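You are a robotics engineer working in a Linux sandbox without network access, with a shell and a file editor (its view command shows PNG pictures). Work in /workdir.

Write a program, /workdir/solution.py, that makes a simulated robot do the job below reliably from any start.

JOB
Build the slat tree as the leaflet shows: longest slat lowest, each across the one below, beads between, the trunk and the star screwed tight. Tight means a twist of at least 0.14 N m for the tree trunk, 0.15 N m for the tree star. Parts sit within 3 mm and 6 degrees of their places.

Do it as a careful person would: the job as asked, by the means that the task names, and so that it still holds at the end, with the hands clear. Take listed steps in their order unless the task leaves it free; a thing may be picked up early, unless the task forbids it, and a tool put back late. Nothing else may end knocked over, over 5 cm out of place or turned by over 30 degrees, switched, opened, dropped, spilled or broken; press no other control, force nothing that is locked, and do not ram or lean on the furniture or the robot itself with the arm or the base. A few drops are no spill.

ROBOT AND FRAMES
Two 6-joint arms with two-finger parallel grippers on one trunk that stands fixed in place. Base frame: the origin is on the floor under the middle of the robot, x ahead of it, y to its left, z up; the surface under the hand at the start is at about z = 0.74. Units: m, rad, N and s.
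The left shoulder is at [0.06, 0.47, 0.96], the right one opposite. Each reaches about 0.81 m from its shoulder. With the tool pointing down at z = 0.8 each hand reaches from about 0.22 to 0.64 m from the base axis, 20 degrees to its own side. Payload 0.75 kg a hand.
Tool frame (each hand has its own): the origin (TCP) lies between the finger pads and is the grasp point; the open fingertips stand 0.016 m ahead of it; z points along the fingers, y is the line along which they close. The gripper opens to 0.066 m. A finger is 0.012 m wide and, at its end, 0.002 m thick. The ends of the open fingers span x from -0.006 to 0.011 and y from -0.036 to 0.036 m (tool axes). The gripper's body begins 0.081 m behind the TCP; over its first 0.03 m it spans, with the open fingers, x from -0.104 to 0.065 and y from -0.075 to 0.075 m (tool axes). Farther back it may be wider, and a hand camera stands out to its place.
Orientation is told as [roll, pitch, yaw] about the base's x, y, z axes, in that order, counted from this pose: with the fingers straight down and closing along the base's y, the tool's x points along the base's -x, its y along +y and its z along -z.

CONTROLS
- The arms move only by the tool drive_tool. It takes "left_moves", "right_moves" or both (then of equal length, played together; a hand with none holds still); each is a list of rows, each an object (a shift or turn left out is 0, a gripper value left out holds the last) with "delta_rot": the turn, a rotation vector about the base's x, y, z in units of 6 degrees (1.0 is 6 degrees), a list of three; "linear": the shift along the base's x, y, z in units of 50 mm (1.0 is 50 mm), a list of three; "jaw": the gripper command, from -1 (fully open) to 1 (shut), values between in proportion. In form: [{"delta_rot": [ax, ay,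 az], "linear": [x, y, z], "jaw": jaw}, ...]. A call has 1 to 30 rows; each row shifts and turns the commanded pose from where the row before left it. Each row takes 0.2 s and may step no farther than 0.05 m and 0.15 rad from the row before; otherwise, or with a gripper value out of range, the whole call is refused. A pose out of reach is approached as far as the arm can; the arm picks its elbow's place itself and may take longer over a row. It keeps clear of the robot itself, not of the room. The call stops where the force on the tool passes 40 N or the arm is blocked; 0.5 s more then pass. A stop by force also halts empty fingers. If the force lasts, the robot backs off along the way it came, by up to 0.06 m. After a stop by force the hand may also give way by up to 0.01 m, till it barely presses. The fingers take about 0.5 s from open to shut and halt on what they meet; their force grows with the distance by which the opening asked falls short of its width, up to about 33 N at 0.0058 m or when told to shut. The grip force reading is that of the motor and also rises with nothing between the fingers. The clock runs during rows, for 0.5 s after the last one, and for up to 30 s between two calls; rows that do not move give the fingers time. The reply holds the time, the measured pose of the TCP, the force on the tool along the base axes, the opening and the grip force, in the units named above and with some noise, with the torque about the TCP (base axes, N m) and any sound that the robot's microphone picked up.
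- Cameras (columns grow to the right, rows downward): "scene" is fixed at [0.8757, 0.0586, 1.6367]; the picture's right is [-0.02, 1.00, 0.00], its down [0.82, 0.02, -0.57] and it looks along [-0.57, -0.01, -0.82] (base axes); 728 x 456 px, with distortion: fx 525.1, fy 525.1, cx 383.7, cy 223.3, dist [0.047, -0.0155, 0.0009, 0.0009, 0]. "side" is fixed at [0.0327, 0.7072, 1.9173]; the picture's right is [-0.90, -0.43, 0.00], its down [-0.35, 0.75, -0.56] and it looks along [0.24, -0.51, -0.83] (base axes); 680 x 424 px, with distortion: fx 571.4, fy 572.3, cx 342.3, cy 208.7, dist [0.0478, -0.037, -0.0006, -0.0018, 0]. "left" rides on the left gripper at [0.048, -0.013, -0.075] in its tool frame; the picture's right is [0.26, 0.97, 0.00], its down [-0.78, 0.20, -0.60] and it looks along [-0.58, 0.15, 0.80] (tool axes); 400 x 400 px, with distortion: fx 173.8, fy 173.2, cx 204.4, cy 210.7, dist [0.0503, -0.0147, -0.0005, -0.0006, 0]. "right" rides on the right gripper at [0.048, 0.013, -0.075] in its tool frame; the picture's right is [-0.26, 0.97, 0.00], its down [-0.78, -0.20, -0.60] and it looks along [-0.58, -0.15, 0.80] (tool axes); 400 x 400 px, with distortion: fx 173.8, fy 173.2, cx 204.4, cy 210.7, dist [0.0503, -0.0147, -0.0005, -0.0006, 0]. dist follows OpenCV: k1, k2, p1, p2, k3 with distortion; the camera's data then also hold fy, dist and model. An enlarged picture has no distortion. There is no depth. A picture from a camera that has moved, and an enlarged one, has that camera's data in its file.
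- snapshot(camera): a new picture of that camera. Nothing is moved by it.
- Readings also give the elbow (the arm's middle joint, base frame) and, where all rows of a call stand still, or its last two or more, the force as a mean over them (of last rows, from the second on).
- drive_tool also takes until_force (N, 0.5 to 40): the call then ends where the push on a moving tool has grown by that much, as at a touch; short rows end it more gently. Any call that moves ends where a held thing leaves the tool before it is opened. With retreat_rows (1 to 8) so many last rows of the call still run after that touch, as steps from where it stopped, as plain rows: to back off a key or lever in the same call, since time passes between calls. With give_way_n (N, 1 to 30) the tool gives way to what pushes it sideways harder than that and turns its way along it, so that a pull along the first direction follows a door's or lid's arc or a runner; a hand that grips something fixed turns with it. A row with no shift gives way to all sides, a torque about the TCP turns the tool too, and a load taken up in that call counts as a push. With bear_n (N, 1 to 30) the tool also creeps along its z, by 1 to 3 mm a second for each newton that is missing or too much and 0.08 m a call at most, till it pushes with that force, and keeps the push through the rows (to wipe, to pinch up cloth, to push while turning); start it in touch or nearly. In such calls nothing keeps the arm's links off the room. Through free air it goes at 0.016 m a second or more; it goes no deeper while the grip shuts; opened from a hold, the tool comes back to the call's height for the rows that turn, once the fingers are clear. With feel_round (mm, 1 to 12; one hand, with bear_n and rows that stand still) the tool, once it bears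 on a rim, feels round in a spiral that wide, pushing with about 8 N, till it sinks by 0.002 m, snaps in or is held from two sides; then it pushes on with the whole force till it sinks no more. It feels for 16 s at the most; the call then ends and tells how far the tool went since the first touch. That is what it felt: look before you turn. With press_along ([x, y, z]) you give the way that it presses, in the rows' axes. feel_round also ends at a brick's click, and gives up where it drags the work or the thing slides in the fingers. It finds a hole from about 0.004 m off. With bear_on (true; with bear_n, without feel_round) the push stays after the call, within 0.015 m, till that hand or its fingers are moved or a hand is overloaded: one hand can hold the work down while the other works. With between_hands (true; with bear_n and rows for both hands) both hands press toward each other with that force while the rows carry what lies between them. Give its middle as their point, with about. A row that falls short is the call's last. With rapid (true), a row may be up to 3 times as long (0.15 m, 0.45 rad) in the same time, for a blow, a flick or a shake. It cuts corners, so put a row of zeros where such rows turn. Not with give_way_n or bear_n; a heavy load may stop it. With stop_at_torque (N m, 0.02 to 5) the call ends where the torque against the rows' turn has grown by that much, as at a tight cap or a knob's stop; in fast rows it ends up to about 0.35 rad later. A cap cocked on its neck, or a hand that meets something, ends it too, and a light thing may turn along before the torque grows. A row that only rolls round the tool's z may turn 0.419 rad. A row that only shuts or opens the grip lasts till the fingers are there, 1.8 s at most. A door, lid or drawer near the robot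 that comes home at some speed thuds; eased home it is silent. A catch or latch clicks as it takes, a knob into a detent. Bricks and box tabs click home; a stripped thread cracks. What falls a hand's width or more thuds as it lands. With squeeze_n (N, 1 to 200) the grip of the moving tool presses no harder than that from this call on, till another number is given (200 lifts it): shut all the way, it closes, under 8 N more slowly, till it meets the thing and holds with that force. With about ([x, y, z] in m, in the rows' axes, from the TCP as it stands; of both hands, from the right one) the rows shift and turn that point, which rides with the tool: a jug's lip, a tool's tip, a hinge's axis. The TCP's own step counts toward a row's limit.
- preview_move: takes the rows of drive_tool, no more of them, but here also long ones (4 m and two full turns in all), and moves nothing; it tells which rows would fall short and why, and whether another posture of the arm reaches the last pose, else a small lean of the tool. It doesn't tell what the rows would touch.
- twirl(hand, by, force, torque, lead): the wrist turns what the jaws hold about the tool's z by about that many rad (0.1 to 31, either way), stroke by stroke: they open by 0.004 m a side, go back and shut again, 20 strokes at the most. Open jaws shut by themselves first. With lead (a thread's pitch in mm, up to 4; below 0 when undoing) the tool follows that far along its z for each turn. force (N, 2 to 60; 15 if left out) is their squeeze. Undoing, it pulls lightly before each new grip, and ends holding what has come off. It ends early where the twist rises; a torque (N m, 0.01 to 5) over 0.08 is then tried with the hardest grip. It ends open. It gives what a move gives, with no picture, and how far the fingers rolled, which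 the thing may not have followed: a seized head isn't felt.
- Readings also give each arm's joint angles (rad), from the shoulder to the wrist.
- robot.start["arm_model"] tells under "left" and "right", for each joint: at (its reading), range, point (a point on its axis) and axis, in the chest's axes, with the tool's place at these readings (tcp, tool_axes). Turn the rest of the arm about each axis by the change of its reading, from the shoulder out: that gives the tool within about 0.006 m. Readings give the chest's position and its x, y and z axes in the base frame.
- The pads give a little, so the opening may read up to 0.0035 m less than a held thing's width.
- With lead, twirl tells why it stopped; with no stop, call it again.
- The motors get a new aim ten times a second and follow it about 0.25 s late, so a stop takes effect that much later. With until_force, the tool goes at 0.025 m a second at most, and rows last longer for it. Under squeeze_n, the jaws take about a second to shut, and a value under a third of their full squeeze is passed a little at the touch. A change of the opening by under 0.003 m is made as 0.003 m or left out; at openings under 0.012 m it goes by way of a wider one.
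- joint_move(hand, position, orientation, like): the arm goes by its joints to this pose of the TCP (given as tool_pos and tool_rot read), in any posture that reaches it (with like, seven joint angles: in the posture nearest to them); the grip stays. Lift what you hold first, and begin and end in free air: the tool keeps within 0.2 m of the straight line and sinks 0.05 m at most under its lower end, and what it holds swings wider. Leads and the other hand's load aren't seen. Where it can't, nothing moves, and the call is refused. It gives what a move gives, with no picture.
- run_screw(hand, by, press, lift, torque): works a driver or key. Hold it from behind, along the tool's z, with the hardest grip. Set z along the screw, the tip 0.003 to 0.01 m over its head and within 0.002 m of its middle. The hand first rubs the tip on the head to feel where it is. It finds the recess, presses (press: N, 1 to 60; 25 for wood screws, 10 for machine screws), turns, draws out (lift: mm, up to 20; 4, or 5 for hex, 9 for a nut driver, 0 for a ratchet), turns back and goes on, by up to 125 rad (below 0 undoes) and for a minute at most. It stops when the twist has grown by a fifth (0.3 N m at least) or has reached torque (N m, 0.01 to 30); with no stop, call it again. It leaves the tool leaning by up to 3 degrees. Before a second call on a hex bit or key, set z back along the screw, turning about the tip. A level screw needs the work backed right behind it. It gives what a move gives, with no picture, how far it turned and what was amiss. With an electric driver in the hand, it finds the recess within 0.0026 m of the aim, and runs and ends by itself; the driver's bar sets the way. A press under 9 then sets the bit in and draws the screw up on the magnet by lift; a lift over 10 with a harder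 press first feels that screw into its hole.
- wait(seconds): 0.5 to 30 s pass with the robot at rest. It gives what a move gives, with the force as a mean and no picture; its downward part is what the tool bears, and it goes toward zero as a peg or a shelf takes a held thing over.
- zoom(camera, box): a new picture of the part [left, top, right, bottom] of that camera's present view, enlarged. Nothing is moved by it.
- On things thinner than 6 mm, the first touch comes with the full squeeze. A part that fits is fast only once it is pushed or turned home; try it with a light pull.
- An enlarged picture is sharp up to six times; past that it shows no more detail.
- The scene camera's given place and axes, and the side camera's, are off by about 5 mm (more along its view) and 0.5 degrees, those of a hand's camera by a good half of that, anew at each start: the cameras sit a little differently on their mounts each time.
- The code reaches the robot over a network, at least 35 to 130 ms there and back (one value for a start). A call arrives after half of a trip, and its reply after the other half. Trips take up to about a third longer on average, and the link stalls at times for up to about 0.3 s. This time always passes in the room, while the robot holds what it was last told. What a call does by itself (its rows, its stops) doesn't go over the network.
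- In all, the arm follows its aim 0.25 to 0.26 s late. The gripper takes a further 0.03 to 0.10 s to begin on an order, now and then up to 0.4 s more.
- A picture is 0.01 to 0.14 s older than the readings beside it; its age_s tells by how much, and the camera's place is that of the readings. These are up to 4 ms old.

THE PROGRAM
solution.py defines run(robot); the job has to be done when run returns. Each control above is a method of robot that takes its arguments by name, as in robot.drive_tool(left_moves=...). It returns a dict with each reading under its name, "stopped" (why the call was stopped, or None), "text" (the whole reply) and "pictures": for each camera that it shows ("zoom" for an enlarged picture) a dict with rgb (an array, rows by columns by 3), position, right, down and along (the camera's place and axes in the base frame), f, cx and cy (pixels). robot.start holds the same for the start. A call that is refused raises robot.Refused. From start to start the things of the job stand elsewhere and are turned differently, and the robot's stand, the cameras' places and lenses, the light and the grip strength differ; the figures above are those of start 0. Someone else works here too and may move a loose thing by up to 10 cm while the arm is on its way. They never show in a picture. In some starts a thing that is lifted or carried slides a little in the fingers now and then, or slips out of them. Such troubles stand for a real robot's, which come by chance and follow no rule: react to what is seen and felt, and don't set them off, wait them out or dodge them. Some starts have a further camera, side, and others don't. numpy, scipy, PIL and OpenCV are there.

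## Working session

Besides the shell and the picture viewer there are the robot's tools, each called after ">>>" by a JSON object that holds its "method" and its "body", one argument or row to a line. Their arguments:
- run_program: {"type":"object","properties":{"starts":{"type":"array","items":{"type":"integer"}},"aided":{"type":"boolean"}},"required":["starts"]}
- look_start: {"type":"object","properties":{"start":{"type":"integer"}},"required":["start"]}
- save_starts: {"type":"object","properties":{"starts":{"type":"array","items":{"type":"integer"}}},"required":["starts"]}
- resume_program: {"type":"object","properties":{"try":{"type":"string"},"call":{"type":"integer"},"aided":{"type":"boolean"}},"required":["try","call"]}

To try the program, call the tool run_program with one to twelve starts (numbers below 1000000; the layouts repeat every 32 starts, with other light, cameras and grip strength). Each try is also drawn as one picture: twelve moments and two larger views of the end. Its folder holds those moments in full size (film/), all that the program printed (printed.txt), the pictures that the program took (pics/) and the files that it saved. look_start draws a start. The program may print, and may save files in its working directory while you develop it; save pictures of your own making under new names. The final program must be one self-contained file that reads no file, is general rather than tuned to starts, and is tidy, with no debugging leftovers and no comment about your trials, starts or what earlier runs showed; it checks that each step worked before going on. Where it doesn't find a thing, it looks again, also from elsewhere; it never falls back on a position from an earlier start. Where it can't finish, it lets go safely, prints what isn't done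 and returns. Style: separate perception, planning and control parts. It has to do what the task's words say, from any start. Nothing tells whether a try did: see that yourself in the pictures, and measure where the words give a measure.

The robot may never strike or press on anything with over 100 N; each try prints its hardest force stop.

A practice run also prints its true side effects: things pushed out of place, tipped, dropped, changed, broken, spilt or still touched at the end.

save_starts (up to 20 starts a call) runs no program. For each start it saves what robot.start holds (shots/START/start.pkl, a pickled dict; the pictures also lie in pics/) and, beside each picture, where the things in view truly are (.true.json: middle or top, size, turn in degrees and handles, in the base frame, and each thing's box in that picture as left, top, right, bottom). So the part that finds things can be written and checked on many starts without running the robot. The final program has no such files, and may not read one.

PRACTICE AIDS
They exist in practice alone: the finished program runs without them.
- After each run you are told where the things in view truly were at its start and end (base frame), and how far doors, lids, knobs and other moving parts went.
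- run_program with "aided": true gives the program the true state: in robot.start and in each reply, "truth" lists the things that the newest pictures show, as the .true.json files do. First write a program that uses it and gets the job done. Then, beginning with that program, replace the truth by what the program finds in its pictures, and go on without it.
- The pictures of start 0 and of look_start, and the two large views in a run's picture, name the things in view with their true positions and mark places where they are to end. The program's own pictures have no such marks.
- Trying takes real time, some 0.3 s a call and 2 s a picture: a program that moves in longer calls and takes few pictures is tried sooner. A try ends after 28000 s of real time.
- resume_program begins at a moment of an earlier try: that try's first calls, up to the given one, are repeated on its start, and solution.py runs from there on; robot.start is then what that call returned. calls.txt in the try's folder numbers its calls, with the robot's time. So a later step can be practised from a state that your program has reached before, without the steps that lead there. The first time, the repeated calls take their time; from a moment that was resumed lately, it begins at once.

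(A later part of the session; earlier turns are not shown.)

```bash
cd /workdir; cat src/42_plan.py src/50_control.py
```

```text
# ======================================================================================
# Planning, 2: grasps, stances and places
# ======================================================================================

HOVER = 35 * MM
PRESS_GAP = 14 * MM
PAD = 10 * MM       # the middle of the pinch, ahead of the TCP
ANY_YAW = np.arange(24) * 15 * DEG
LEANS = np.array([0, 15, -15, 25, -25, 35, -35, 43, 50]) * DEG
# The hand's opening, the part's width in it, and the heights of the fingertips and of the part's top.
HOLDS = {'slat': (42 * MM, SLAT_WIDTH, 2 * MM, SLAT_HEIGHT),
         'bead': (38 * MM, 2 * BEAD_RADIUS, 2 * MM, BEAD_HEIGHT),
         'base': (30 * MM, 7.7 * MM, BASE_HEIGHT + 2 * MM, STUD_TOP),
         'trunk': (30 * MM, 2 * ROD_RADIUS, TRUNK_HEIGHT - 46 * MM, TRUNK_HEIGHT),
         'star': (42 * MM, STAR_THICKNESS, 29 * MM, STAR_HEIGHT)}
# Out at the end of the reach a flat part may be taken askew (turn, roll): the fingers set it straight.
SKEWS = {'slat': [(s * a, t * b) for a, b in ((0, 7), (0, 11), (0, 15), (10, 0), (10, 7), (14, 11)) for s in (-1, 1) for t in (-1, 1)],
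         'star': [(s * a, t * b) for a, b in ((14, 0), (28, 0), (28, 6), (36, 8)) for s in (-1, 1) for t in (-1, 1)]}


class Grasp:
    """A hand's pose at an upright part, and the part's pose in the hand once that is shut."""

    def __init__(self, hand, thing, yaw, lean, offset=0.0, skew=0.0, roll=0.0):
        self.hand, self.thing, self.style = hand, thing, (hand.name, lean, offset)
        self.opening, self.width, tips, top = HOLDS[thing.kind]
        self.hover = top - tips + HOVER
        if roll and thing.kind == 'slat':       # the upper fingertip must still reach down the slat's side
            self.opening, tips = self.width + 10 * MM + 40 * MM * abs(skew), 0.7 * MM
        pinch = np.array([offset, 0, tips + (FINGERTIP - PAD) * np.cos(lean) + 7 * MM * abs(np.sin(lean))])
        back = frame((0, 0, -PAD))
        self.grip = inverse(frame(pinch, tool_axes(0, lean)) @ back)
        self.local = frame(turn_z(yaw) @ pinch + UP * self.opening / 2 * abs(np.sin(roll)),
                           turn_z(skew) @ turn_x(roll) @ tool_axes(yaw, lean)) @ back
        self.cost = 0.5 * abs(lean) + 12 * abs(offset) + 3 * abs(skew) + 6 * abs(roll)

    def pose(self, rise=0.0):
        return shifted(self.thing.pose() @ self.local, rise * UP)

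    def approach(self):
        return [self.pose(rise) for rise in np.linspace(self.hover, 0, 2 + int(self.hover / (25 * MM)))]


class Target:
    """Where a load has to come down: on a point, with one of some headings, and how deep from there."""

    def __init__(self, point, yaws=ANY_YAW, depth=0.0, spared=(), upright=False):
        self.point, self.yaws, self.depth, self.spared, self.upright = point, yaws, depth, spared, upright

    def pose(self, yaw, rise=0.0):
        return frame(self.point() + rise * UP, turn_z(yaw))


def press_pose(base, yaw, lean):
    """Both fingertips on the base's top, near the rim."""
    axes = tool_axes(yaw, lean)
    return frame(base.above(BASE_HEIGHT) - 38 * MM * level(yaw) - axes @ (8 * MM, 0, FINGERTIP), axes)


def press_approach(base, yaw, lean):
    pose = press_pose(base, yaw, lean)
    return [shifted(pose, MM * (up * UP - back * level(yaw))) for up, back in ((35, 55), (14, 10), (7, 2), (2, 0))]


def collar_pose(base, yaw, lean, back=0.0):
    return frame(base.above(BASE_HEIGHT + 20 * MM), tool_axes(yaw, lean)) @ frame((0, 0, -back))


class Planner:
    def __init__(self, scene):
        self.scene, self.hands = scene, scene.world.hands
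        self.work_spot = None

    def lowering(self, hand, thing, grip, target, start=None):
        """The cost, the heading and the depth of the best way down to a target with a load."""
        if target.upright and slant(grip) > 8 * DEG:
            return np.inf, None, None
        space = Space(self.scene, Body(hand, HOLDS[thing.kind][1], thing, grip), target.spared)
        rises = np.r_[HOVER, HOVER / 2, -np.linspace(0, target.depth, int(np.ceil(target.depth / (10 * MM))) + 1)]
        options, best = [], (np.inf, None, None)
        for yaw in target.yaws:
            q = hand.joints_for(target.pose(yaw, HOVER) @ inverse(grip))
            options.append((strain(q), 0 if start is None else 0.4 * np.abs(q - start)[3:].max(), yaw))
        for least, detour, yaw in sorted(options, key=lambda option: option[0] + option[1]):
            if least + detour >= best[0]:
                break
            costs = space.costs([target.pose(yaw, rise) @ inverse(grip) for rise in rises])
            if len(costs) >= min(len(rises), 6):
                depth = -rises[len(costs) - 1]
                cost = max(costs[:3]) + detour + 15 * max(0.0, target.depth - depth - 45 * MM)
                best = min(best, (cost, yaw, depth), key=lambda option: option[0])
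        return best

    def grasps(self, thing, hands):
        flat = thing.kind in SKEWS
        offsets = [d for d in np.array([0, 20, -20, 38, -38]) * MM if abs(d) <= max(0, thing.length / 2 - 35 * MM)]
        skews = np.array([(0, 0)] + sorted(set(SKEWS.get(thing.kind, [])))) * DEG
        return [Grasp(hand, thing, yaw, lean, offset, *skew) for hand in hands for lean in LEANS
                for yaw in ((0, np.pi) if flat else ANY_YAW) for offset in offsets for skew in skews]

    def best_grasp(self, options, use=lambda grasp: 0.0, spared=(), rivals=None):
        """The cheapest of some grasps, counting the cost of what is to be done with it; or None."""
        ranked = sorted(((grasp.cost + strain(grasp.hand.joints_for(grasp.pose())), grasp) for grasp in options),
                        key=lambda option: option[0])
        best, best_cost, uses, spaces = None, np.inf, {}, {}
        for least, grasp in ranked:
            if least >= best_cost:
                break
            if least + uses.get(grasp.style, 0) >= best_cost:
                continue
            key = grasp.hand, grasp.opening
            if key not in spaces:
                spaces[key] = Space(self.scene, Body(*key), (grasp.thing, *spared), rivals)
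            cost = grasp.cost + spaces[key].cost(grasp.approach())
            if cost < best_cost:
                if grasp.style not in uses:
                    uses[grasp.style] = use(grasp)
                if cost + uses[grasp.style] < best_cost:
                    best, best_cost = grasp, cost + uses[grasp.style]
        return best

    def grasp_for(self, thing, target, hands):
        """A grasp that serves the target, else any by which the part can be fetched nearer."""
        options = self.grasps(thing, self.hands)
        direct = target and self.best_grasp([grasp for grasp in options if grasp.hand in hands],
                                            lambda grasp: self.lowering(grasp.hand, thing, grasp.grip, target)[0])
        return direct or self.best_grasp(options)

    def squaring(self, slat, angle, tree):
        """A grasp of a threaded slat that turns it about the trunk by an angle as the fingers shut."""
        options = [Grasp(hand, slat, yaw, lean, offset) for hand in self.hands for yaw in (0, np.pi) for lean in LEANS
                   for offset in np.array([0, 15, -15, 28, -28, 42, -42, 56, -56]) * MM if abs(offset) < slat.length / 2 - 16 * MM]
        for grasp in options:
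            grasp.local = frame(axes=turn_z(angle)) @ grasp.local
            grasp.hover = max(grasp.hover, TRUNK_HEIGHT - slat.local[2, 3] + 20 * MM)
        return self.best_grasp(options, spared=[thing for thing in tree if thing.place()[2] < slat.place()[2]])

    def free_places(self, thing):
        """Poses on the table, amid the kit's other parts and clear of them, of the work and of strange things."""
        marks, own = self.scene.marks(), balls_of(thing.kind, thing.length)
        low, high = np.maximum(marks.min(0), (0.27, -1)), marks.max(0)
        others = np.vstack([other.balls() for other in self.scene.world.things if other is not thing]
                           + [np.r_[self.work_spot, TABLE_Z, 0.085], self.scene.clutter])
        for x in np.arange(low[0], high[0], 0.02):
            for y in np.arange(low[1], high[1], 0.02):
                for yaw in ANY_YAW[::2]:
                    balls = carry_balls(resting((x, y), yaw), own)
                    places = balls[:, :2]
                    if (cdist(places, others[:, :2]) - balls[:, 3:] - others[:, 3]).min() < 18 * MM:
                        continue
                    if (places >= low).all() and (places <= high).all() and (places[:, 0] < far_side(marks, places[:, 1])).all():
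                        yield resting((x, y), yaw)

    def resting_place(self, hand, thing, target, hands):
        """A target on the table for a hand's load, from where a grasp serves the true target; or None."""
        seconds = [Grasp(other, thing, 0, lean) for other in hands for lean in LEANS] if target else []
        seconds = [(grasp.cost + self.lowering(grasp.hand, thing, grasp.grip, target)[0], grasp) for grasp in seconds]
        seconds = sorted((option for option in seconds if option[0] < np.inf), key=lambda option: option[0])[:3]
        options = []
        for pose in self.free_places(thing):
            cost = strain(hand.joints_for(pose @ inverse(thing.local))) + 2 * norm(pose[:2, 3] - thing.place()[:2])
            cost += 10 * max(0.0, 0.16 - norm(pose[:2, 3] - self.work_spot))
            if cost < np.inf and not target:
                options.append((cost, pose, None, None))
            for use, grasp in seconds if cost < np.inf else []:
                for yaw in (0, np.pi) if thing.kind in SKEWS else ANY_YAW[::3]:
                    again = pose @ frame(axes=turn_z(yaw)) @ grasp.local
                    options.append((cost + use + strain(grasp.hand.joints_for(again)), pose, grasp, again))
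        for cost, pose, grasp, again in sorted(options, key=lambda option: option[0])[:300]:
            place = Target(pose[:3, 3].copy, [heading(pose)])
            if cost < np.inf and self.lowering(hand, thing, thing.local, place)[0] < np.inf and (
                    grasp is None or Space(self.scene, Body(grasp.hand, grasp.opening), [thing]).cost(
                        [shifted(again, grasp.hover * UP), again]) < 1.5):
                return place
        return None

    def choose_work_spot(self, base):
        """Where both hands reach the tree's top, on the table and with room around it."""
        left, right = self.hands
        others = [(thing, thing.balls()) for thing in self.scene.world.things if thing is not base]
        front = max(0.32, self.scene.marks()[:, 0].min() + 0.018)

        def cost(spot):
            point = np.r_[spot, TABLE_Z]
            total = 200 * max(0, right.distance(point) - 0.515) + 8 * max(0, left.distance(point) - 0.57)
            total += 20 * max(0, 0.47 - right.distance(point)) + 6 * max(0, 0.34 - spot[0])
            for thing, balls in others:
                room = (np.linalg.norm(balls[:, :2] - spot, axis=1) - balls[:, 3]).min() - BASE_RADIUS
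                if thing.kind in ('bead', 'slat'):
                    total += 0.6 * (room < 12 * MM) + 5 * np.clip(50 * MM - room, 0, 40 * MM)
                else:
                    total += 30 * max(0, (30 if thing.kind == 'holder' else 75) * MM - room)
            return total + 0.3 * (norm(spot - base.place()[:2]) > 1 * MM)

        spots = [np.array([x, y]) for x in front + np.arange(0, 0.09, 0.01) for y in np.arange(-0.14, 0.05, 0.01)]
        self.work_spot = min(spots + [base.place()[:2]], key=cost)

    def tree_balls(self):
        """The room that the tree will take."""
        foot = np.r_[self.work_spot, TABLE_Z]
        return np.vstack([carry_balls(frame(foot), balls_of('base', 0)), np.c_[foot + rings([(0.07, 0.075)], 14), np.full(14, 0.022)],
                          [np.r_[foot + z * UP, radius] for z, radius in ((0.11, 0.06), (0.15, 0.045), (0.19, 0.03))]])

    def in_the_way(self):
        """The beads and slats that lie where the base is to stand, or that the tree would bar from the hands."""
        def barred(thing):
            balls = thing.balls()
            room = (np.linalg.norm(balls[:, :2] - self.work_spot, axis=1) - balls[:, 3]).min() - BASE_RADIUS
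            return room < 10 * MM or (room < 0.12 and not self.best_grasp(self.grasps(thing, self.hands), rivals=self.tree_balls()))

        return [thing for thing in self.scene.world.things if thing.kind in ('bead', 'slat') and thing.parent is None and barred(thing)]

    def presses(self, hand, base):
        """Costs, headings and leans with which a hand can hold the base down, the best first."""
        space, azimuth = Space(self.scene, Body(hand, PRESS_GAP), [base]), hand.azimuth(base.place())
        options = [(space.cost(press_approach(base, azimuth + turned, lean)) + 4 * lean + abs(turned), azimuth + turned, lean)
                   for turned in np.arange(-48, 49, 4) * DEG for lean in (56 * DEG, 61 * DEG)]
        return sorted(option for option in options if option[0] < np.inf)

    def first_heading(self, hand, base, slat, tip):
        """A heading of the lowest slat that lets a hand thread both ways and later reach the base between them."""
        grips = [inverse(Grasp(hand, slat, yaw, lean).local) for lean in LEANS for yaw in (0, np.pi)]

        def threading(yaw):
            return min([4] + [strain(hand.joints_for(frame(tip + HOVER * UP, turn_z(yaw)) @ inverse(grip))) for grip in grips])

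        options = [(cost + 8 * abs(off) + threading(yaw + off + 45 * DEG) + threading(yaw + off - 45 * DEG), yaw + off)
                   for cost, yaw, _ in self.presses(hand, base) for off in (-3 * DEG, 0, 3 * DEG)]
        return min(options, default=(0, hand.azimuth(tip)))[1] + 45 * DEG

    def collar_stroke(self, hand, base, trunk, rivals):
        """Heading, lean and sweep of a clockwise stroke on the trunk's collar, or None."""
        space = Space(self.scene, Body(hand, 42 * MM), [base, trunk], rivals)
        best = np.inf, None
        for lean in np.array([56, 52, -48]) * DEG:
            for sweep in np.array([36, 24]) * DEG:
                for yaw in hand.azimuth(base.place()) + np.arange(-40, 100, 8) * DEG + (lean < 0) * np.pi:
                    poses = [collar_pose(base, yaw, lean, back) for back in (0.07, 0.035, 0)]
                    poses += [collar_pose(base, yaw - share * sweep, lean) for share in (0.33, 0.67, 1)]
                    poses += [collar_pose(base, yaw - sweep, lean, back) for back in (0.035, 0.07)]
                    cost = space.cost(poses) - 2 * sweep + 0.5 * (lean < 0)
                    if cost < best[0]:
                        best = cost, (yaw, lean, sweep)
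        return best[1]

    def parking(self, hand):
        place = np.array([0.22, 0.27 * hand.side, 1.03])
        return frame(place, tool_axes(hand.azimuth(place), 0))

    def standby(self, hand, point, rivals):
        """A pose that faces the point and keeps well clear of the other arm's balls."""
        space = Space(self.scene, Body(hand, FULL_GAP), rivals=rivals, travelling=True)
        for distance in (0.24, 0.29, 0.35):
            for turned in np.array([25, 45, 5]) * DEG:
                yaw = hand.azimuth(point) - hand.side * turned
                pose = frame(np.r_[point[:2], 0.96] - distance * level(yaw), tool_axes(yaw, 12 * DEG))
                q = hand.joints_for(pose)
                if strain(q) < np.inf and space.gaps(q).min() > 30 * MM:
                    return pose
        return self.parking(hand)

    def viewpoints(self, hand):
        """Poses that show the table from many sides and so tell the arm's errors apart."""
        return [frame((x, y * hand.side, z), tool_axes(-yaw * hand.side * DEG, 0)) for x, y, z, yaw in (
            (0.33, 0.25, 1.0, -50), (0.36, 0.3, 0.93, 0), (0.35, 0.13, 0.98, 50), (0.3, 0.1, 0.9, 115))]


# ======================================================================================
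# Control, 1: one arm
# ======================================================================================


class Setback(Exception):
    """Something didn't go as planned. The job looks again and repeats the step."""


def line(start, end, step):
    """Poses on the straight way between two, without the first, at most a step apart."""
    shift, rotation = end[:3, 3] - start[:3, 3], turn_vector(end[:3, :3] @ start[:3, :3].T)
    count = int(max(1, np.ceil(norm(shift) / step), np.ceil(norm(rotation) / (4 * step))))
    return [frame(start[:3, 3] + k / count * shift, turn(k / count * rotation) @ start[:3, :3]) for k in range(1, count + 1)]


def row(start, end):
    return {'linear': ((end[:3, 3] - start[:3, 3]) / (50 * MM)).tolist(),
            'delta_rot': (turn_vector(end[:3, :3] @ start[:3, :3].T) / (6 * DEG)).tolist()}


STILL = {'linear': [0.0, 0.0, 0.0]}


class Hand(HandModel):
    """Moves one arm. A joint that turns back is first led across the dead band of its friction."""

    SAG = np.array([0, -15, -10, 0, 4, 0]) / 1000
    DRAG = np.array([2.2, 12, 9, 3.5, 5, 2]) / 1000

    def __init__(self, robot, world, name):
        super().__init__(world, name, robot.start)
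        self.robot, self.sense = robot, np.zeros(6)
        self.aim = POINTING_DOWN        # the commanded axes
        self.lag = np.zeros(3)          # how far the command lies beyond what the tool presses on
        self.way_out, self.opening = [], FULL_GAP
        self.twist = 0.0

    def drive(self, rows, **options):
        """Plays rows, and tells whether they ended at a twist that was asked for."""
        for first in range(0, len(rows), 30):
            part = rows[first:first + 30]
            reply = self.robot.drive_tool(**{self.name + '_moves': part}, **options)
            for hand in self.world.hands:
                hand.take_reply(reply)
            self.twist = float(reply[self.name + '_ft_torque'][2])
            for step in part:
                self.aim = turn(6 * DEG * np.array(step.get('delta_rot', (0, 0, 0)))) @ self.aim
            if reply['stopped']:
                self.sense, self.aim, self.lag = np.zeros(6), self.reading[:3, :3], np.zeros(3)
            load = self.load()
            if load and self.gap < 0.4 * HOLDS[load.kind][1]:
                self.world.forget(load)
                raise Setback(f'the {load.kind} slipped out of the {self.name} hand')
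            if reply['stopped'] and 'stop_at_torque' in options:
                return True
            if reply['stopped']:
                raise Setback(f'the {self.name} hand was stopped: {reply["stopped"]}')
        return False

    def follow(self, path):
        """Takes the joints through a list of readings."""
        rows, last = [], self.arm.read
        command = self.chain.pose(last + self.SAG + self.DRAG * self.sense)
        for q in path:
            self.sense, last = np.clip(self.sense + (q - last) / 0.0005, -1, 1), q
            for pose in line(command, self.chain.pose(q + self.SAG + self.DRAG * self.sense), 0.036):
                rows.append(row(command, pose))
                command = pose
        self.drive(rows + [STILL] * 2)

    def slide(self, *poses, step=10 * MM):
        ends = (self.pose(),) + poses
        self.follow([self.joints_for(pose) for a, b in zip(ends, poses) for pose in line(a, b, step)])

    def swing(self, stops):
        path = []
        for a, b in zip([self.arm.read] + stops, stops):
            count = int(np.ceil(np.abs((b - a) / [0.08, 0.08, 0.08, 0.12, 0.12, 0.12]).max())) + 2
            path += [a + (b - a) * (1 - np.cos(k / count * np.pi)) / 2 for k in range(1, count + 1)]
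        self.follow(path)

    def nudge(self, shift, step=2.5 * MM):
        """A short straight shift. Only the waist is led, since the other joints keep their sense."""
        across = level(self.arm.read[0] + np.pi / 2)
        sideways, lead = shift @ across, np.zeros(3)
        if abs(sideways) < 0.3 * MM:
            shift = shift - sideways * across
        else:
            lead = (np.sign(sideways) - self.sense[0]) * self.DRAG[0] * self.distance(self.tool.place()) * across
            self.sense[0] = np.sign(sideways)
        count, before = int(np.ceil(norm(shift) / step + 1e-6)), self.arm.read
        self.drive([row(np.eye(4), frame(shift / count + (k == 0) * lead)) for k in range(count)] + [STILL] * 2)
        moved = self.arm.read - before
        self.sense[1:] = np.where(np.abs(moved) > 0.004, np.sign(moved), self.sense)[1:]

    def miss(self, pose, point):
        """How far a point that rides with the tool is from where a pose of the tool would have it."""
        return carry(pose, point) - carry(self.pose(), point)

    def sink(self, pose, point=(0, 0, PAD)):
        """Nudges down to a pose, again where friction holds the arm short of its height."""
        for _ in range(3):
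            self.nudge(self.miss(pose, point))
            if self.miss(pose, point)[2] > -1.5 * MM:
                break

    def press(self, shift):
        """Moves the command on against what the tool may touch; the soft joints make that a push."""
        before = self.tool.place()
        self.lag = self.lag + shift
        self.nudge(shift)
        self.lag = self.lag - (self.tool.place() - before)

    def ease(self):
        lag, self.lag = self.lag, np.zeros(3)
        if norm(lag) > 2 * MM:
            self.nudge(-lag, 5 * MM)

    def grip(self, gap):
        self.drive([{'jaw': float(np.clip(1 - 2 * gap / FULL_GAP, -1, 1))}])

    def holds(self, width):
        """Shuts the fingers and tells whether they met something of that width."""
        self.grip(0)
        return max(width - 5 * MM, 0.4 * width) < self.gap < width + 2.5 * MM

    def roll(self, angle, step=0.4, **options):
        """Turns the last joint alone; positive is clockwise as the hand sees it."""
        count = int(np.ceil(abs(angle) / step))
        return self.drive([{'delta_rot': (self.aim[:, 2] * angle / count / (6 * DEG)).tolist()}] * count + [STILL], **options)

    def leave(self):
        """Lets go of all but a load, and backs out into free air by the way noted on coming in."""
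        self.ease()
        if self.way_out:
            if not self.load() and self.gap < self.opening - 3 * MM:
                self.grip(self.opening)
            way, self.way_out = self.way_out, []
            self.slide(*way)
```

```bash
cd /workdir; cat src/54_skills.py
```

```text
# ======================================================================================
# Control, 2: skills, each guided and checked by the cameras
# ======================================================================================

IN_HAND = np.r_[np.array([1.2, 0.5, 1.0]) * MM, np.array([0.7, 2.0, 0.7]) * DEG]
SLID = np.r_[np.array([3, 0.3, 3]) * MM, np.array([0.5, 8.0, 0.5]) * DEG]
NUDGED = spread(5, 5)
ON_PIN = spread(0.3, 3, 1.5, 0.7)
TIGHT = 0.25        # N m as read, which leaves room for the wrist's friction


class Skills:
    def __init__(self, scene, planner):
        self.scene, self.world, self.planner = scene, scene.world, planner

    def travel(self, hand, pose):
        hand.leave()
        goal = hand.joints_for(pose)
        if np.abs(goal - hand.arm.read).max() > 0.03:
            stops = Router(self.scene, hand, goal, TRAVEL_ROOM).route() or Router(self.scene, hand, goal, 7 * MM).route()
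            if stops is None:
                raise Setback(f'the {hand.name} hand has no free way')
            hand.swing(stops)

    def make_way(self, body, poses, point):
        """Sends the idle hand out of the way of a body's poses, to where it sees the point."""
        hand, other = body.hand, body.hand.other()
        if not other.way_out and not other.load():
            hand.leave()
            rivals = np.vstack([body.balls(q) for q in [hand.arm.read] + [hand.joints_for(pose) for pose in poses]])
            self.travel(other, self.planner.standby(other, point, rivals))

    def sight(self, hand, thing, point, radius=30 * MM):
        """Makes sure by the hand's own camera that a thing, or the whole that it is part of, is there."""
        while isinstance(thing.parent, Thing):
            thing = thing.parent
        slacks = {thing: SLID if thing.parent else NUDGED}
        seen = self.scene.measure(self.scene.snapshot(hand.name), slacks)
        if radius or not seen & set(self.world.family(thing)):
            seen |= self.scene.measure(self.scene.close_up(hand.name, point(), radius or 50 * MM), slacks)
        if not seen & set(self.world.family(thing)):
            thing.credit = 0
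            raise Setback(f'the {thing.kind} is not where it was')

    def approach(self, grasp):
        """Brings the open fingers round a thing."""
        hand, thing = grasp.hand, grasp.thing
        hand.leave()
        hand.grip(grasp.opening)
        self.travel(hand, grasp.pose(grasp.hover))
        self.sight(hand, thing, lambda: carry(grasp.pose(), (0, 0, PAD)), 30 * MM * (thing.kind in ('base', 'trunk')))
        hand.way_out, hand.opening = [grasp.pose(grasp.hover)], grasp.opening
        hand.slide(grasp.pose(max(grasp.hover - 15 * MM, 20 * MM)), grasp.pose(20 * MM), step=6 * MM)
        self.sight(hand, thing, lambda: carry(grasp.pose(), (0, 0, PAD)), 0)
        for rise in (10 * MM, 4 * MM, 0):
            hand.sink(grasp.pose(rise))

    def pick(self, grasp):
        hand, thing = grasp.hand, grasp.thing
        self.approach(grasp)
        if not hand.holds(grasp.width):
            raise Setback(f'the fingers missed the {thing.kind}')
        error = hand.miss(grasp.pose(), (0, 0, PAD)) @ hand.pose()[:3, :3] * (1, 0, 1)
        self.world.reset(thing, shifted(grasp.grip, error), hand.tool, IN_HAND)
        lifts = [shifted(hand.pose(), rise * MM * UP) for rise in (45, 30, 18)]
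        space = Space(self.scene, Body.of(hand))
        hand.way_out = [next((pose for pose in lifts if space.gaps(hand.joints_for(pose)).min() > 12 * MM),
                             lifts[-1 if thing.kind == 'slat' else 0])]
        hand.leave()
        self.sight(hand, thing, thing.place, max(25 * MM, thing.length / 4, HOLDS[thing.kind][3] / 2))

    def carry_over(self, hand, target, aside=np.zeros(3)):
        """Brings a load over a target. Gives the tool's pose for each height, and the depth to be had."""
        load = hand.load()
        _, yaw, depth = self.planner.lowering(hand, load, load.local, target, hand.arm.read)
        if yaw is None:
            raise Setback(f'the {load.kind} cannot be brought down as it is held')

        def goal(rise):
            return target.pose(yaw, rise) @ inverse(load.local)

        pose = shifted(goal(HOVER), goal(0)[:3, :3] @ aside * (1, 1, 0))
        if Space(self.scene, Body.of(hand)).cost([goal(HOVER), pose]) == np.inf:
            pose = goal(HOVER)
        self.make_way(Body.of(hand), [pose, goal(0), goal(-depth)], target.point())
        self.travel(hand, pose)
        self.world.loosen(load, SLID / 6)
        hand.way_out, hand.opening = [goal(HOVER)], HOLDS[load.kind][0]
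        return goal, depth

    def set_down(self, hand, target):
        load = hand.load()
        goal, _ = self.carry_over(hand, target)
        self.scene.measure(self.scene.snapshot(hand.name), {load: SLID})
        hand.slide(goal(18 * MM), step=6 * MM)
        for rise in (8 * MM, 2 * MM):
            hand.sink(goal(rise), load.local[:3, 3])
        hand.press(-(load.place()[2] - TABLE_Z + 3 * MM) * UP)
        self.world.reset(load, resting(load.place(), heading(load.pose())), None, spread(2, 3, 0.1, 0.05))
        hand.grip(hand.opening)
        hand.way_out = [shifted(hand.pose(), (HOLDS[load.kind][3] - HOLDS[load.kind][2] + HOVER) * UP)]
        hand.leave()
        self.sight(hand, load, load.place, 0)

    def line_up(self, hand, goal, target, base):
        """Comes down to just over a pin while all cameras compare it with the load's hole."""
        load = hand.load()
        slacks, hole = {load: SLID, base: NUDGED}, lambda: load.local[:3, 3]
        hand.slide(goal(HOVER), goal(20 * MM), step=6 * MM)
        for rise, cameras in ((13, [hand.other().name, hand.name, 'scene']), (8, [hand.other().name]), (4, [])):
            hand.sink(goal(rise * MM), hole())
            for name in cameras:
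                self.scene.watch(name, target.point() + rise * MM * UP, 30 * MM, slacks)
        for rise in (3 * MM, 2 * MM):
            if norm(hand.miss(goal(0), hole())[:2]) > 0.7 * MM:
                hand.nudge(hand.miss(goal(rise), hole()))
        return norm(hand.miss(goal(0), hole())[:2]) < 1.3 * MM

    def thread(self, hand, target, base, entry):
        """Lowers a load's hole over a pin, by the entry at least, and on as far as the hand has room."""
        load = hand.load()
        goal, depth = self.carry_over(hand, target, np.array([-15, 22 * hand.side, 0]) * MM)
        self.world.loosen(base, spread(0.5))
        self.sight(hand, base, lambda: (target.point() + load.place()) / 2, 45 * MM)

        def sunk():
            return target.point()[2] - load.place()[2]

        for _ in range(4):
            if self.line_up(hand, goal, target, base):
                hand.press(-(4 * MM - sunk()) * UP)
                while sunk() < entry + 2 * MM and hand.lag[2] > -11 * MM:
                    hand.press(-3 * MM * UP)
                self.world.loosen(load, SLID / 3)
                self.world.loosen(base, spread(0.5))
                for name in (hand.other().name, hand.name):
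                    self.scene.watch(name, target.point(), 30 * MM, {load: SLID, base: NUDGED})
                if sunk() > entry:
                    break
            hand.ease()
        else:
            raise Setback(f'the {load.kind} does not go over its pin')
        while sunk() < depth - 3 * MM and hand.lag[2] > -11 * MM:
            hand.press(hand.miss(goal(-min(depth - 1 * MM, sunk() + 20 * MM)), load.local[:3, 3]))

    def hold_down(self, hand, base, yaw, lean):
        """Presses the base on the table so that it cannot turn."""
        self.make_way(Body(hand, PRESS_GAP), press_approach(base, yaw, lean), base.place())
        hand.leave()
        hand.grip(PRESS_GAP)
        self.travel(hand, press_approach(base, yaw, lean)[0])
        self.sight(hand, base, lambda: base.above(STUD_TOP))
        poses = press_approach(base, yaw, lean)
        hand.way_out, hand.opening = poses[1::-1], 0
        hand.slide(poses[1])
        for pose in poses[2:]:
            hand.sink(pose)
        for _ in range(3):
            hand.press(-8 * MM * UP - 2.4 * MM * level(yaw))
        self.world.loosen(base, spread(1))
        self.world.loosen(hand.tool, spread(1, 0.3, 1, 0.3))
        self.sight(hand, base, lambda: base.above(STUD_TOP))
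        if hand.lag[2] > -12 * MM:
            raise Setback('the fingertips missed the base')

    def stroke(self, hand, part, period):
        """Turns a gripped part clockwise to the end of a stroke, and tells whether it came to a stop."""
        before = hand.arm.read[5]
        stopped = period / 2 > before + 0.2 and hand.roll(period / 2 - before, 0.25, stop_at_torque=0.15)
        if stopped or hand.twist > 0.12:
            while hand.twist < TIGHT and hand.arm.read[5] < 2.85:
                hand.roll(0.05)
        part.local = part.local @ frame(axes=turn_z(before - hand.arm.read[5]))
        return hand.twist >= TIGHT

    def regrip(self, grasp, base, period):
        """Opens, winds the wrist back and shuts on the same part again."""
        hand, part = grasp.hand, grasp.thing
        hand.grip(grasp.opening)
        hand.roll(-period)
        self.world.loosen(base, spread(1))
        self.world.loosen(part, spread(0.1, 3, 0.8, 0.3))
        self.scene.watch(hand.other().name, part.above(20 * MM), 35 * MM, {base: NUDGED})
        self.sight(hand, base, part.place, 0)
        miss = part.above(carry(grasp.local, (0, 0, PAD))[2]) - carry(hand.pose(), (0, 0, PAD))
        if norm(miss[:2]) > 1 * MM or abs(miss[2]) > 3 * MM:
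            hand.nudge(miss)
        if not hand.holds(grasp.width):
            raise Setback(f'the fingers missed the {part.kind}')

    def wrench(self, hand, base, yaw, lean, sweep):
        """One stroke on the trunk's collar, taken from the side. Gives the greatest twist."""
        hand.leave()
        hand.grip(42 * MM)
        self.travel(hand, collar_pose(base, yaw, lean, 0.07))
        self.sight(hand, base, lambda: base.above(BASE_HEIGHT + 20 * MM), 40 * MM)
        hand.way_out, hand.opening = [collar_pose(base, yaw, lean, 0.07)], 44 * MM
        hand.slide(collar_pose(base, yaw, lean, 0.022))
        hand.slide(collar_pose(base, yaw, lean), step=5 * MM)
        if not hand.holds(2 * COLLAR_RADIUS):
            raise Setback("the fingers missed the trunk's collar")
        twists = []
        for k in range(1, int(round(sweep / (6 * DEG))) + 1):
            hand.drive([{'delta_rot': [0, 0, -0.25]}] * 4 + [STILL] * 2)
            hand.way_out = [collar_pose(base, yaw - k * 6 * DEG, lean, 0.07)]
            twists.append(hand.twist)
        hand.leave()
        self.world.loosen(base, spread(2))
        return float(np.mean(twists[-3:]))
```

```bash
cd /workdir; cat src/60_job.py; cat dev/show.py dev/lib.py dev/vw.py dev/ed.py
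```

```text
# ======================================================================================
# The job
# ======================================================================================

LAYERS = [layer for length in SLAT_LENGTHS for layer in (('slat', length), ('bead', 0))][:-1]
SQUARE = 2.5 * DEG


class Job:
    def __init__(self, robot):
        self.robot, self.world = robot, Filter()
        self.hands = self.world.hands = [Hand(robot, self.world, name) for name in ('left', 'right')]
        self.left, self.right = self.hands
        self.scene = Scene(robot, self.world)
        self.planner = Planner(self.scene)
        self.skills = Skills(self.scene, self.planner)
        self.base = self.trunk = self.star = self.stance = None
        self.stack = []

    def run(self):
        steps = [('look round', self.survey), ('set the base within reach', self.place_base),
                 ('put the trunk on the base', self.set_trunk), ('screw the trunk tight', self.screw_trunk)]
        steps += [(f'thread part {k + 1} of the stack', lambda k=k: self.add_layer(k)) for k in range(len(LAYERS))]
        steps += [('put the star on', self.set_star), ('screw the star tight', self.screw_star),
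                  ('check the tree', self.check_tree)]
        for k, (name, step) in enumerate(steps):
            if not self.persist(name, step):
                print('Not done:', '; '.join(name for name, _ in steps[k:]))
                break
        else:
            print('The tree is built.')
        self.persist('clear the hands', self.clear_hands)

    def persist(self, name, step):
        for attempt in range(6):
            try:
                if attempt:
                    self.look_again()
                step()
                return True
            except (Setback, self.robot.Refused) as setback:
                print(f'To {name}: {setback}')
        return False

    # Looking

    def park(self):
        for hand in self.hands:
            hand.leave()
        for hand in sorted(self.hands, key=lambda hand: bool(hand.load())):
            if not hand.load():
                self.skills.travel(hand, self.planner.parking(hand))

    def look_from_afar(self):
        views = {name: self.scene.snapshot(name) for name in self.scene.fixed}
        for view in views.values():
            self.scene.take_stock(view)
        for point in ((0.38, -0.17), (0.38, 0.17), (0.55, -0.1), (0.55, 0.2)):
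            view = self.scene.close_up('scene', np.r_[point, TABLE_Z], 0.19)
            if view:
                self.scene.take_stock(view)
        self.scene.note_clutter(views['scene'])

    def look_from(self, hand, pose):
        q = hand.joints_for(pose)
        if strain(q) < np.inf and Space(self.scene, Body.of(hand), travelling=True).gaps(q).min() > 10 * MM:
            self.skills.travel(hand, pose)
            self.scene.take_stock(self.scene.snapshot(hand.name))

    def survey(self):
        for name in self.scene.fixed:
            self.scene.take_stock(self.scene.view(name, self.robot.start['pictures'][name]))
        self.park()
        self.look_from_afar()
        for hand in self.hands:
            hand.grip(FULL_GAP)
            for pose in self.planner.viewpoints(hand):
                self.look_from(hand, pose)
            self.park()

    def look_again(self):
        self.park()
        self.look_from_afar()

    def find(self, kind, length=0):
        """The part of a kind that a hand holds, else the one that lies nearest to the work."""
        def candidates():
            held = [hand.load() for hand in self.hands if hand.load() and hand.load().kind == kind]
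            loose = [thing for thing in self.scene.loose(kind, length) if thing.credit > 0]
            spot = self.planner.work_spot
            return held or sorted(loose, key=lambda thing: (
                len(thing.witnesses) < 2, norm(thing.place()[:2] - spot) if kind == 'bead' else 0))

        if not candidates():
            self.look_again()
        for hand in self.hands:
            for pose in self.planner.viewpoints(hand):
                if not candidates() and not hand.load():
                    self.look_from(hand, pose)
        if not candidates():
            raise Setback(f'no {kind} is to be seen')
        return candidates()[0]

    # Fetching

    def fetch(self, thing, target, hands):
        """Ends with the thing in a hand that can bring it to the target, if need be by way of the table."""
        for _ in range(3):
            if thing.parent is None:
                grasp = self.planner.grasp_for(thing, target, hands)
                if grasp is None:
                    raise Setback(f'the {thing.kind} is out of reach')
                self.skills.make_way(Body(grasp.hand, grasp.opening), grasp.approach(), np.r_[self.planner.work_spot, TABLE_Z])
                self.skills.pick(grasp)
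            hand = next(hand for hand in self.hands if hand.load() is thing)
            if not target or (hand in hands and self.planner.lowering(hand, thing, thing.local, target)[0] < np.inf):
                return hand
            self.put_aside(hand, target, hands)
        raise Setback(f'no grasp of the {thing.kind} serves')

    def put_aside(self, hand, target=None, hands=()):
        place = self.planner.resting_place(hand, hand.load(), target, hands)
        if place is None:
            raise Setback(f'there is no place to lay the {hand.load().kind} down')
        self.skills.set_down(hand, place)

    def hold_base(self, hand, stance=None):
        """Has a hand press on the base, in a given stance or in the best one."""
        if hand.way_out and stance in (None, self.stance):
            return
        hand.leave()
        stances = [stance] if stance else [(hand, *option[1:]) for option in self.planner.presses(hand, self.base)]
        if not stances:
            raise Setback('there is no room to hold the base')
        self.stance = stances[0]
        self.skills.hold_down(hand, self.base, *self.stance[1:])

    def tip(self):
        return self.trunk.above(TRUNK_HEIGHT)

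    # The leaflet's steps

    def place_base(self):
        for hand in self.hands:
            if hand.load() and hand.load().kind != 'base':
                self.put_aside(hand)
        base = self.find('base')
        if base.parent is None:
            self.planner.choose_work_spot(base)
        spot = np.r_[self.planner.work_spot, TABLE_Z]
        if base.parent is None:
            for thing in self.planner.in_the_way():
                self.put_aside(self.fetch(thing, None, self.hands))
        if base.parent or norm(base.place() - spot) > 3 * MM:
            target = Target(spot.copy)
            self.skills.set_down(self.fetch(base, target, self.hands), target)
        self.base = base

    def collar_plan(self):
        """A stance in which one hand holds the base, and the other hand's stroke on the collar."""
        stances = [(hand, *option[1:]) for hand in self.hands for option in self.planner.presses(hand, self.base)[:16:2]]
        for hand, yaw, lean in [self.stance] + stances:
            rivals = Body(hand, PRESS_GAP).balls(hand.joints_for(press_pose(self.base, yaw, lean)))
            stroke = self.planner.collar_stroke(hand.other(), self.base, self.trunk, rivals)
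            if stroke:
                return (hand, yaw, lean), stroke
        raise Setback("there is no room to reach the trunk's collar")

    def set_on(self, part, pin, height, period, upright):
        """Drops a threaded part on its pin and, where it is held from above, gives it a first turn."""
        target = Target(lambda: pin.above(height), spared=self.world.family(self.base), upright=upright)
        hand = self.fetch(part, target, [self.right])
        self.hold_base(self.left)
        self.skills.thread(hand, target, self.base, 2.5 * MM)
        from_above = slant(part.local) < 8 * DEG
        self.world.reset(part, frame((0, 0, part.place()[2] - pin.place()[2]), turn_z(heading(part.pose()) - heading(pin.pose()))),
                         pin, ON_PIN)
        hand.way_out = [shifted(hand.pose(), 55 * MM * UP)]
        if from_above:
            self.skills.stroke(hand, part, period)
        hand.leave()
        return part

    def set_trunk(self):
        self.trunk = self.set_on(self.find('trunk'), self.base, STUD_TOP, 5.1, False)

    def screw_trunk(self):
        trunk, hand = self.trunk, self.right
        if trunk.local[2, 3] > BASE_HEIGHT + 1 * MM:
            self.hold_base(self.left)
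            grasp = Grasp(hand, trunk, hand.azimuth(trunk.place()) + 2.5 - heading(trunk.pose()), 0)
            self.skills.approach(grasp)
            grasp.opening = 18 * MM
            if not hand.holds(grasp.width):
                raise Setback('the fingers missed the trunk')
            spare = 1
            for _ in range(12):
                spare -= trunk.local[2, 3] < BASE_HEIGHT + 1 * MM
                if self.skills.stroke(hand, trunk, 5.1) or spare < 0:
                    break
                self.skills.regrip(grasp, self.base, 5.1)
            hand.leave()
        stance, stroke = self.collar_plan()
        holder = stance[0]
        holder.other().leave()
        self.hold_base(holder, stance)
        if not any(self.skills.wrench(holder.other(), self.base, *stroke) > 0.18 for _ in range(4)):
            raise Setback('the trunk is not tight yet')
        holder.leave()

    def slat_yaw(self, k):
        return heading(self.stack[0].pose()) + k // 2 * np.pi / 2

    def add_layer(self, k):
        kind, length = LAYERS[k]
        if len(self.stack) == k:
            seat = self.stack[-1].local[2, 3] + HOLDS[self.stack[-1].kind][3] if self.stack else COLLAR_HEIGHT
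            part = self.find(kind, length)
            if k == 0:
                yaws = self.planner.first_heading(self.left, self.base, part, self.tip()) + ANY_YAW[::6]
            else:
                yaws = self.slat_yaw(k) + ANY_YAW[::12] if kind == 'slat' else ANY_YAW
            target = Target(self.tip, yaws, TRUNK_HEIGHT - seat, self.world.family(self.base))
            hand = self.fetch(part, target, self.hands)
            self.skills.thread(hand, target, self.base, 5 * MM)
            self.world.reset(part, frame((0, 0, seat), turn_z(heading(part.pose()) - heading(self.trunk.pose()))), self.trunk, ON_PIN)
            hand.leave()
            self.world.loosen(self.base, spread(0.7))
            slacks = {part: spread(0, 15, 2), self.base: NUDGED}
            seen = self.scene.measure(self.scene.snapshot(hand.name), slacks)
            seen |= self.scene.watch(hand.other().name, part.place(), max(0.6 * length, 40 * MM), slacks)
            if part not in seen:
                self.world.forget(part)
                raise Setback(f'the {kind} is not in its place')
            self.stack.append(part)
        if kind == 'slat' and k:
            self.square(k)

    def square(self, k):
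        """Sets a slat across the one below by shutting the fingers on it."""
        slat = self.stack[k]
        for _ in range(5):
            error = wrap(self.slat_yaw(k) - heading(slat.pose()), np.pi)
            if abs(error) < SQUARE:
                return
            grasp = self.planner.squaring(slat, np.clip(error, -10 * DEG, 10 * DEG), self.world.family(self.base))
            if grasp is None:
                break
            self.skills.make_way(Body(grasp.hand, grasp.opening), grasp.approach(), self.tip())
            self.skills.approach(grasp)
            if grasp.hand.holds(grasp.width):
                slat.local = slat.local @ frame(axes=turn_z(wrap(heading(grasp.hand.pose()) - heading(slat.pose()), np.pi)))
            grasp.hand.leave()
            self.world.loosen(slat, spread(0.3, 3))
            self.sight_tree(grasp.hand)
        raise Setback('a slat is not square to the one below')

    def sight_tree(self, hand):
        self.world.loosen(self.base, spread(0.7))
        self.skills.sight(hand, self.base, lambda: self.trunk.above(0.1), 0.11)

    def set_star(self):
        self.star = self.set_on(self.find('star'), self.trunk, TRUNK_HEIGHT, np.pi, True)

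    def screw_star(self):
        star, hand = self.star, self.right
        self.hold_base(self.left)
        grasp = min((Grasp(hand, star, yaw, 0) for yaw in (0, np.pi)), key=lambda grasp: abs(hand.joints_for(grasp.pose())[5] + 1.2))
        grasp.opening, grasp.hover = FULL_GAP, 52 * MM
        self.skills.approach(grasp)
        if not hand.holds(grasp.width):
            raise Setback('the fingers missed the star')
        for _ in range(24):
            if self.skills.stroke(hand, star, np.pi):
                self.park()
                return
            self.skills.regrip(grasp, self.base, np.pi)
        raise Setback('the star does not come tight')

    def check_tree(self):
        self.world.loosen(self.base, spread(1))
        for slat in self.stack[::2]:
            self.world.loosen(slat, spread(0.2, 5))
        for name in self.scene.fixed:
            self.scene.watch(name, self.trunk.above(0.1), 0.13, {self.base: NUDGED})
        for k in range(2, len(LAYERS), 2):
            self.square(k)

    def clear_hands(self):
        for hand in self.hands:
            hand.leave()
            if hand.load():
                self.put_aside(hand)
        self.park()


def run(robot):
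    Job(robot).run()
from lib import *
def recon(D,e):
    """Filter-like object with the poses logged at a picture."""
    W=Filter();shp=dict(bead=bead_shape,base=base_shape,trunk=trunk_shape,star=star_shape,holder=holder_shape)
    for k,L,p in e['things']: W.things.append(Thing(k,slat_shape(L) if k=='slat' else shp[k](),None,p,None,L))
    c=Camera(e['cam'],None,e['campose'],None,e['pic']);c.white=e['white']
    class H: pass
    for p,g in e['tools']:
        h=H();h.tool=None;h.fingers=[Thing('finger',finger_shape(s),None,p@frame((0,s*g/2,0))) for s in(-1,1)];W.hands.append(h)
    return W,View(c,e['pic'])
if __name__=='__main__':
    D=load(int(sys.argv[1]));tags=sys.argv[2].split(',');P=[e for e in D['log'] if e['kind']=='pic' and 'things' in e and (e['tag'] in tags or str(e['n']) in tags)]
    ims=[]
    for e in P:
        W,v=recon(D,e);ims.append(overlay(W,v,things=[] if 'raw' in sys.argv else None,fingers='f' in sys.argv))
    print(len(ims));sheet(ims,cols=int(sys.argv[3]) if len(sys.argv)>3 else 4,labels=['%s %s %d'%(e['cam'],e['tag'],e['n']) for e in P])
import glob,pickle,sys,numpy as np,cv2
from vw import load,sheet
for _f in sorted(glob.glob('/workdir/src/[1-6]*.py')): exec(compile(open(_f).read(),_f,'exec'))
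np.set_printoptions(precision=2,suppress=True,linewidth=200)
def overlay(W,view,things=None,scale=1,fingers=False,gamma=0.75):
    im=(255*np.clip(view.rgb/255,0,1)**gamma).astype(np.uint8)
    if scale!=1: im=cv2.resize(im,None,fx=scale,fy=scale,interpolation=cv2.INTER_CUBIC)
    im=np.ascontiguousarray(im)
    def dot(p,c): cv2.circle(im,tuple(int(v) for v in np.round((p+.5)*scale-.5)),1 if scale>1 or view.lens.focal[0]>400 else 0,c,-1)
    for t in W.traces(view,W.things if things is None else things):
        for p in view.pixels(carry(t.thing.pose(),t.points)): dot(p,(255,0,255) if t.piece.paint!='red' else (0,255,255))
    if fingers:
        for h in W.hands:
            for f in h.fingers:
                for s in f.solids:
                    for p in view.pixels(carry(f.pose(),outline(view,f,s,300)[0])): dot(p,(255,255,0))
    return im
def from_truth(W,truth,flat=0.4,yaw=0.4):
    for t in truth:
        n=t['name'];z=TABLE_Z;L=0
        if n=='tree slat': L=t['size'][0];k,sh='slat',slat_shape(L)
        elif n=='barrel bead': k,sh='bead',bead_shape()
        elif n=='cast stone base': k,sh='base',base_shape()
        elif n=='tree trunk': k,sh,z='trunk',trunk_shape(),TABLE_Z+TRUNK_SEAT
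        elif n=='tree star': k,sh,z='star',star_shape(),TABLE_Z+STAR_SEAT
        elif n=='trunk holder': k,sh='holder',holder_shape()
        else: continue
        W.enter(Thing(k,sh,W.allot(spread(flat,yaw,0.05,0.03)),frame(t['centre'][:2]+[z],turn_z(t['yaw']*DEG)),None,L))
import numpy as np, cv2, pickle, glob
from PIL import Image
def load(n):
    d=glob.glob(f'/workdir/runs/{n:03d}_*')[0]
    return pickle.load(open(d+'/log.pkl','rb'))
def sheet(ims,out='/workdir/dev/a.png',cols=3,size=None,labels=None):
    ims=[np.ascontiguousarray(i) for i in ims]
    if size: ims=[cv2.resize(i,(int(i.shape[1]*size/max(i.shape[:2])),int(i.shape[0]*size/max(i.shape[:2]))),interpolation=cv2.INTER_AREA if max(i.shape[:2])>size else cv2.INTER_CUBIC) for i in ims]
    H=max(i.shape[0] for i in ims);W=max(i.shape[1] for i in ims)
    cols=min(cols,len(ims))
    rows=(len(ims)+cols-1)//cols
    S=np.zeros((rows*H,cols*W,3),np.uint8)
    for k,i in enumerate(ims):
        y,x=(k//cols)*H,(k%cols)*W
        S[y:y+i.shape[0],x:x+i.shape[1]]=i
        if labels: cv2.putText(S,str(labels[k]),(x+3,y+14),0,0.45,(0,255,255),1)
    Image.fromarray(S).save(out)
def sub(p,*pairs):
    p='/workdir/'+p;s=open(p).read()
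    for a,b in pairs:
        assert a in s,(p,a)
        s=s.replace(a,b)
    open(p,'w').write(s)
def between(p,a,b,new):
    p='/workdir/'+p;s=open(p).read();i=s.index(a);j=s.index(b,i) if b else len(s);open(p,'w').write(s[:i]+new+s[j:])
```

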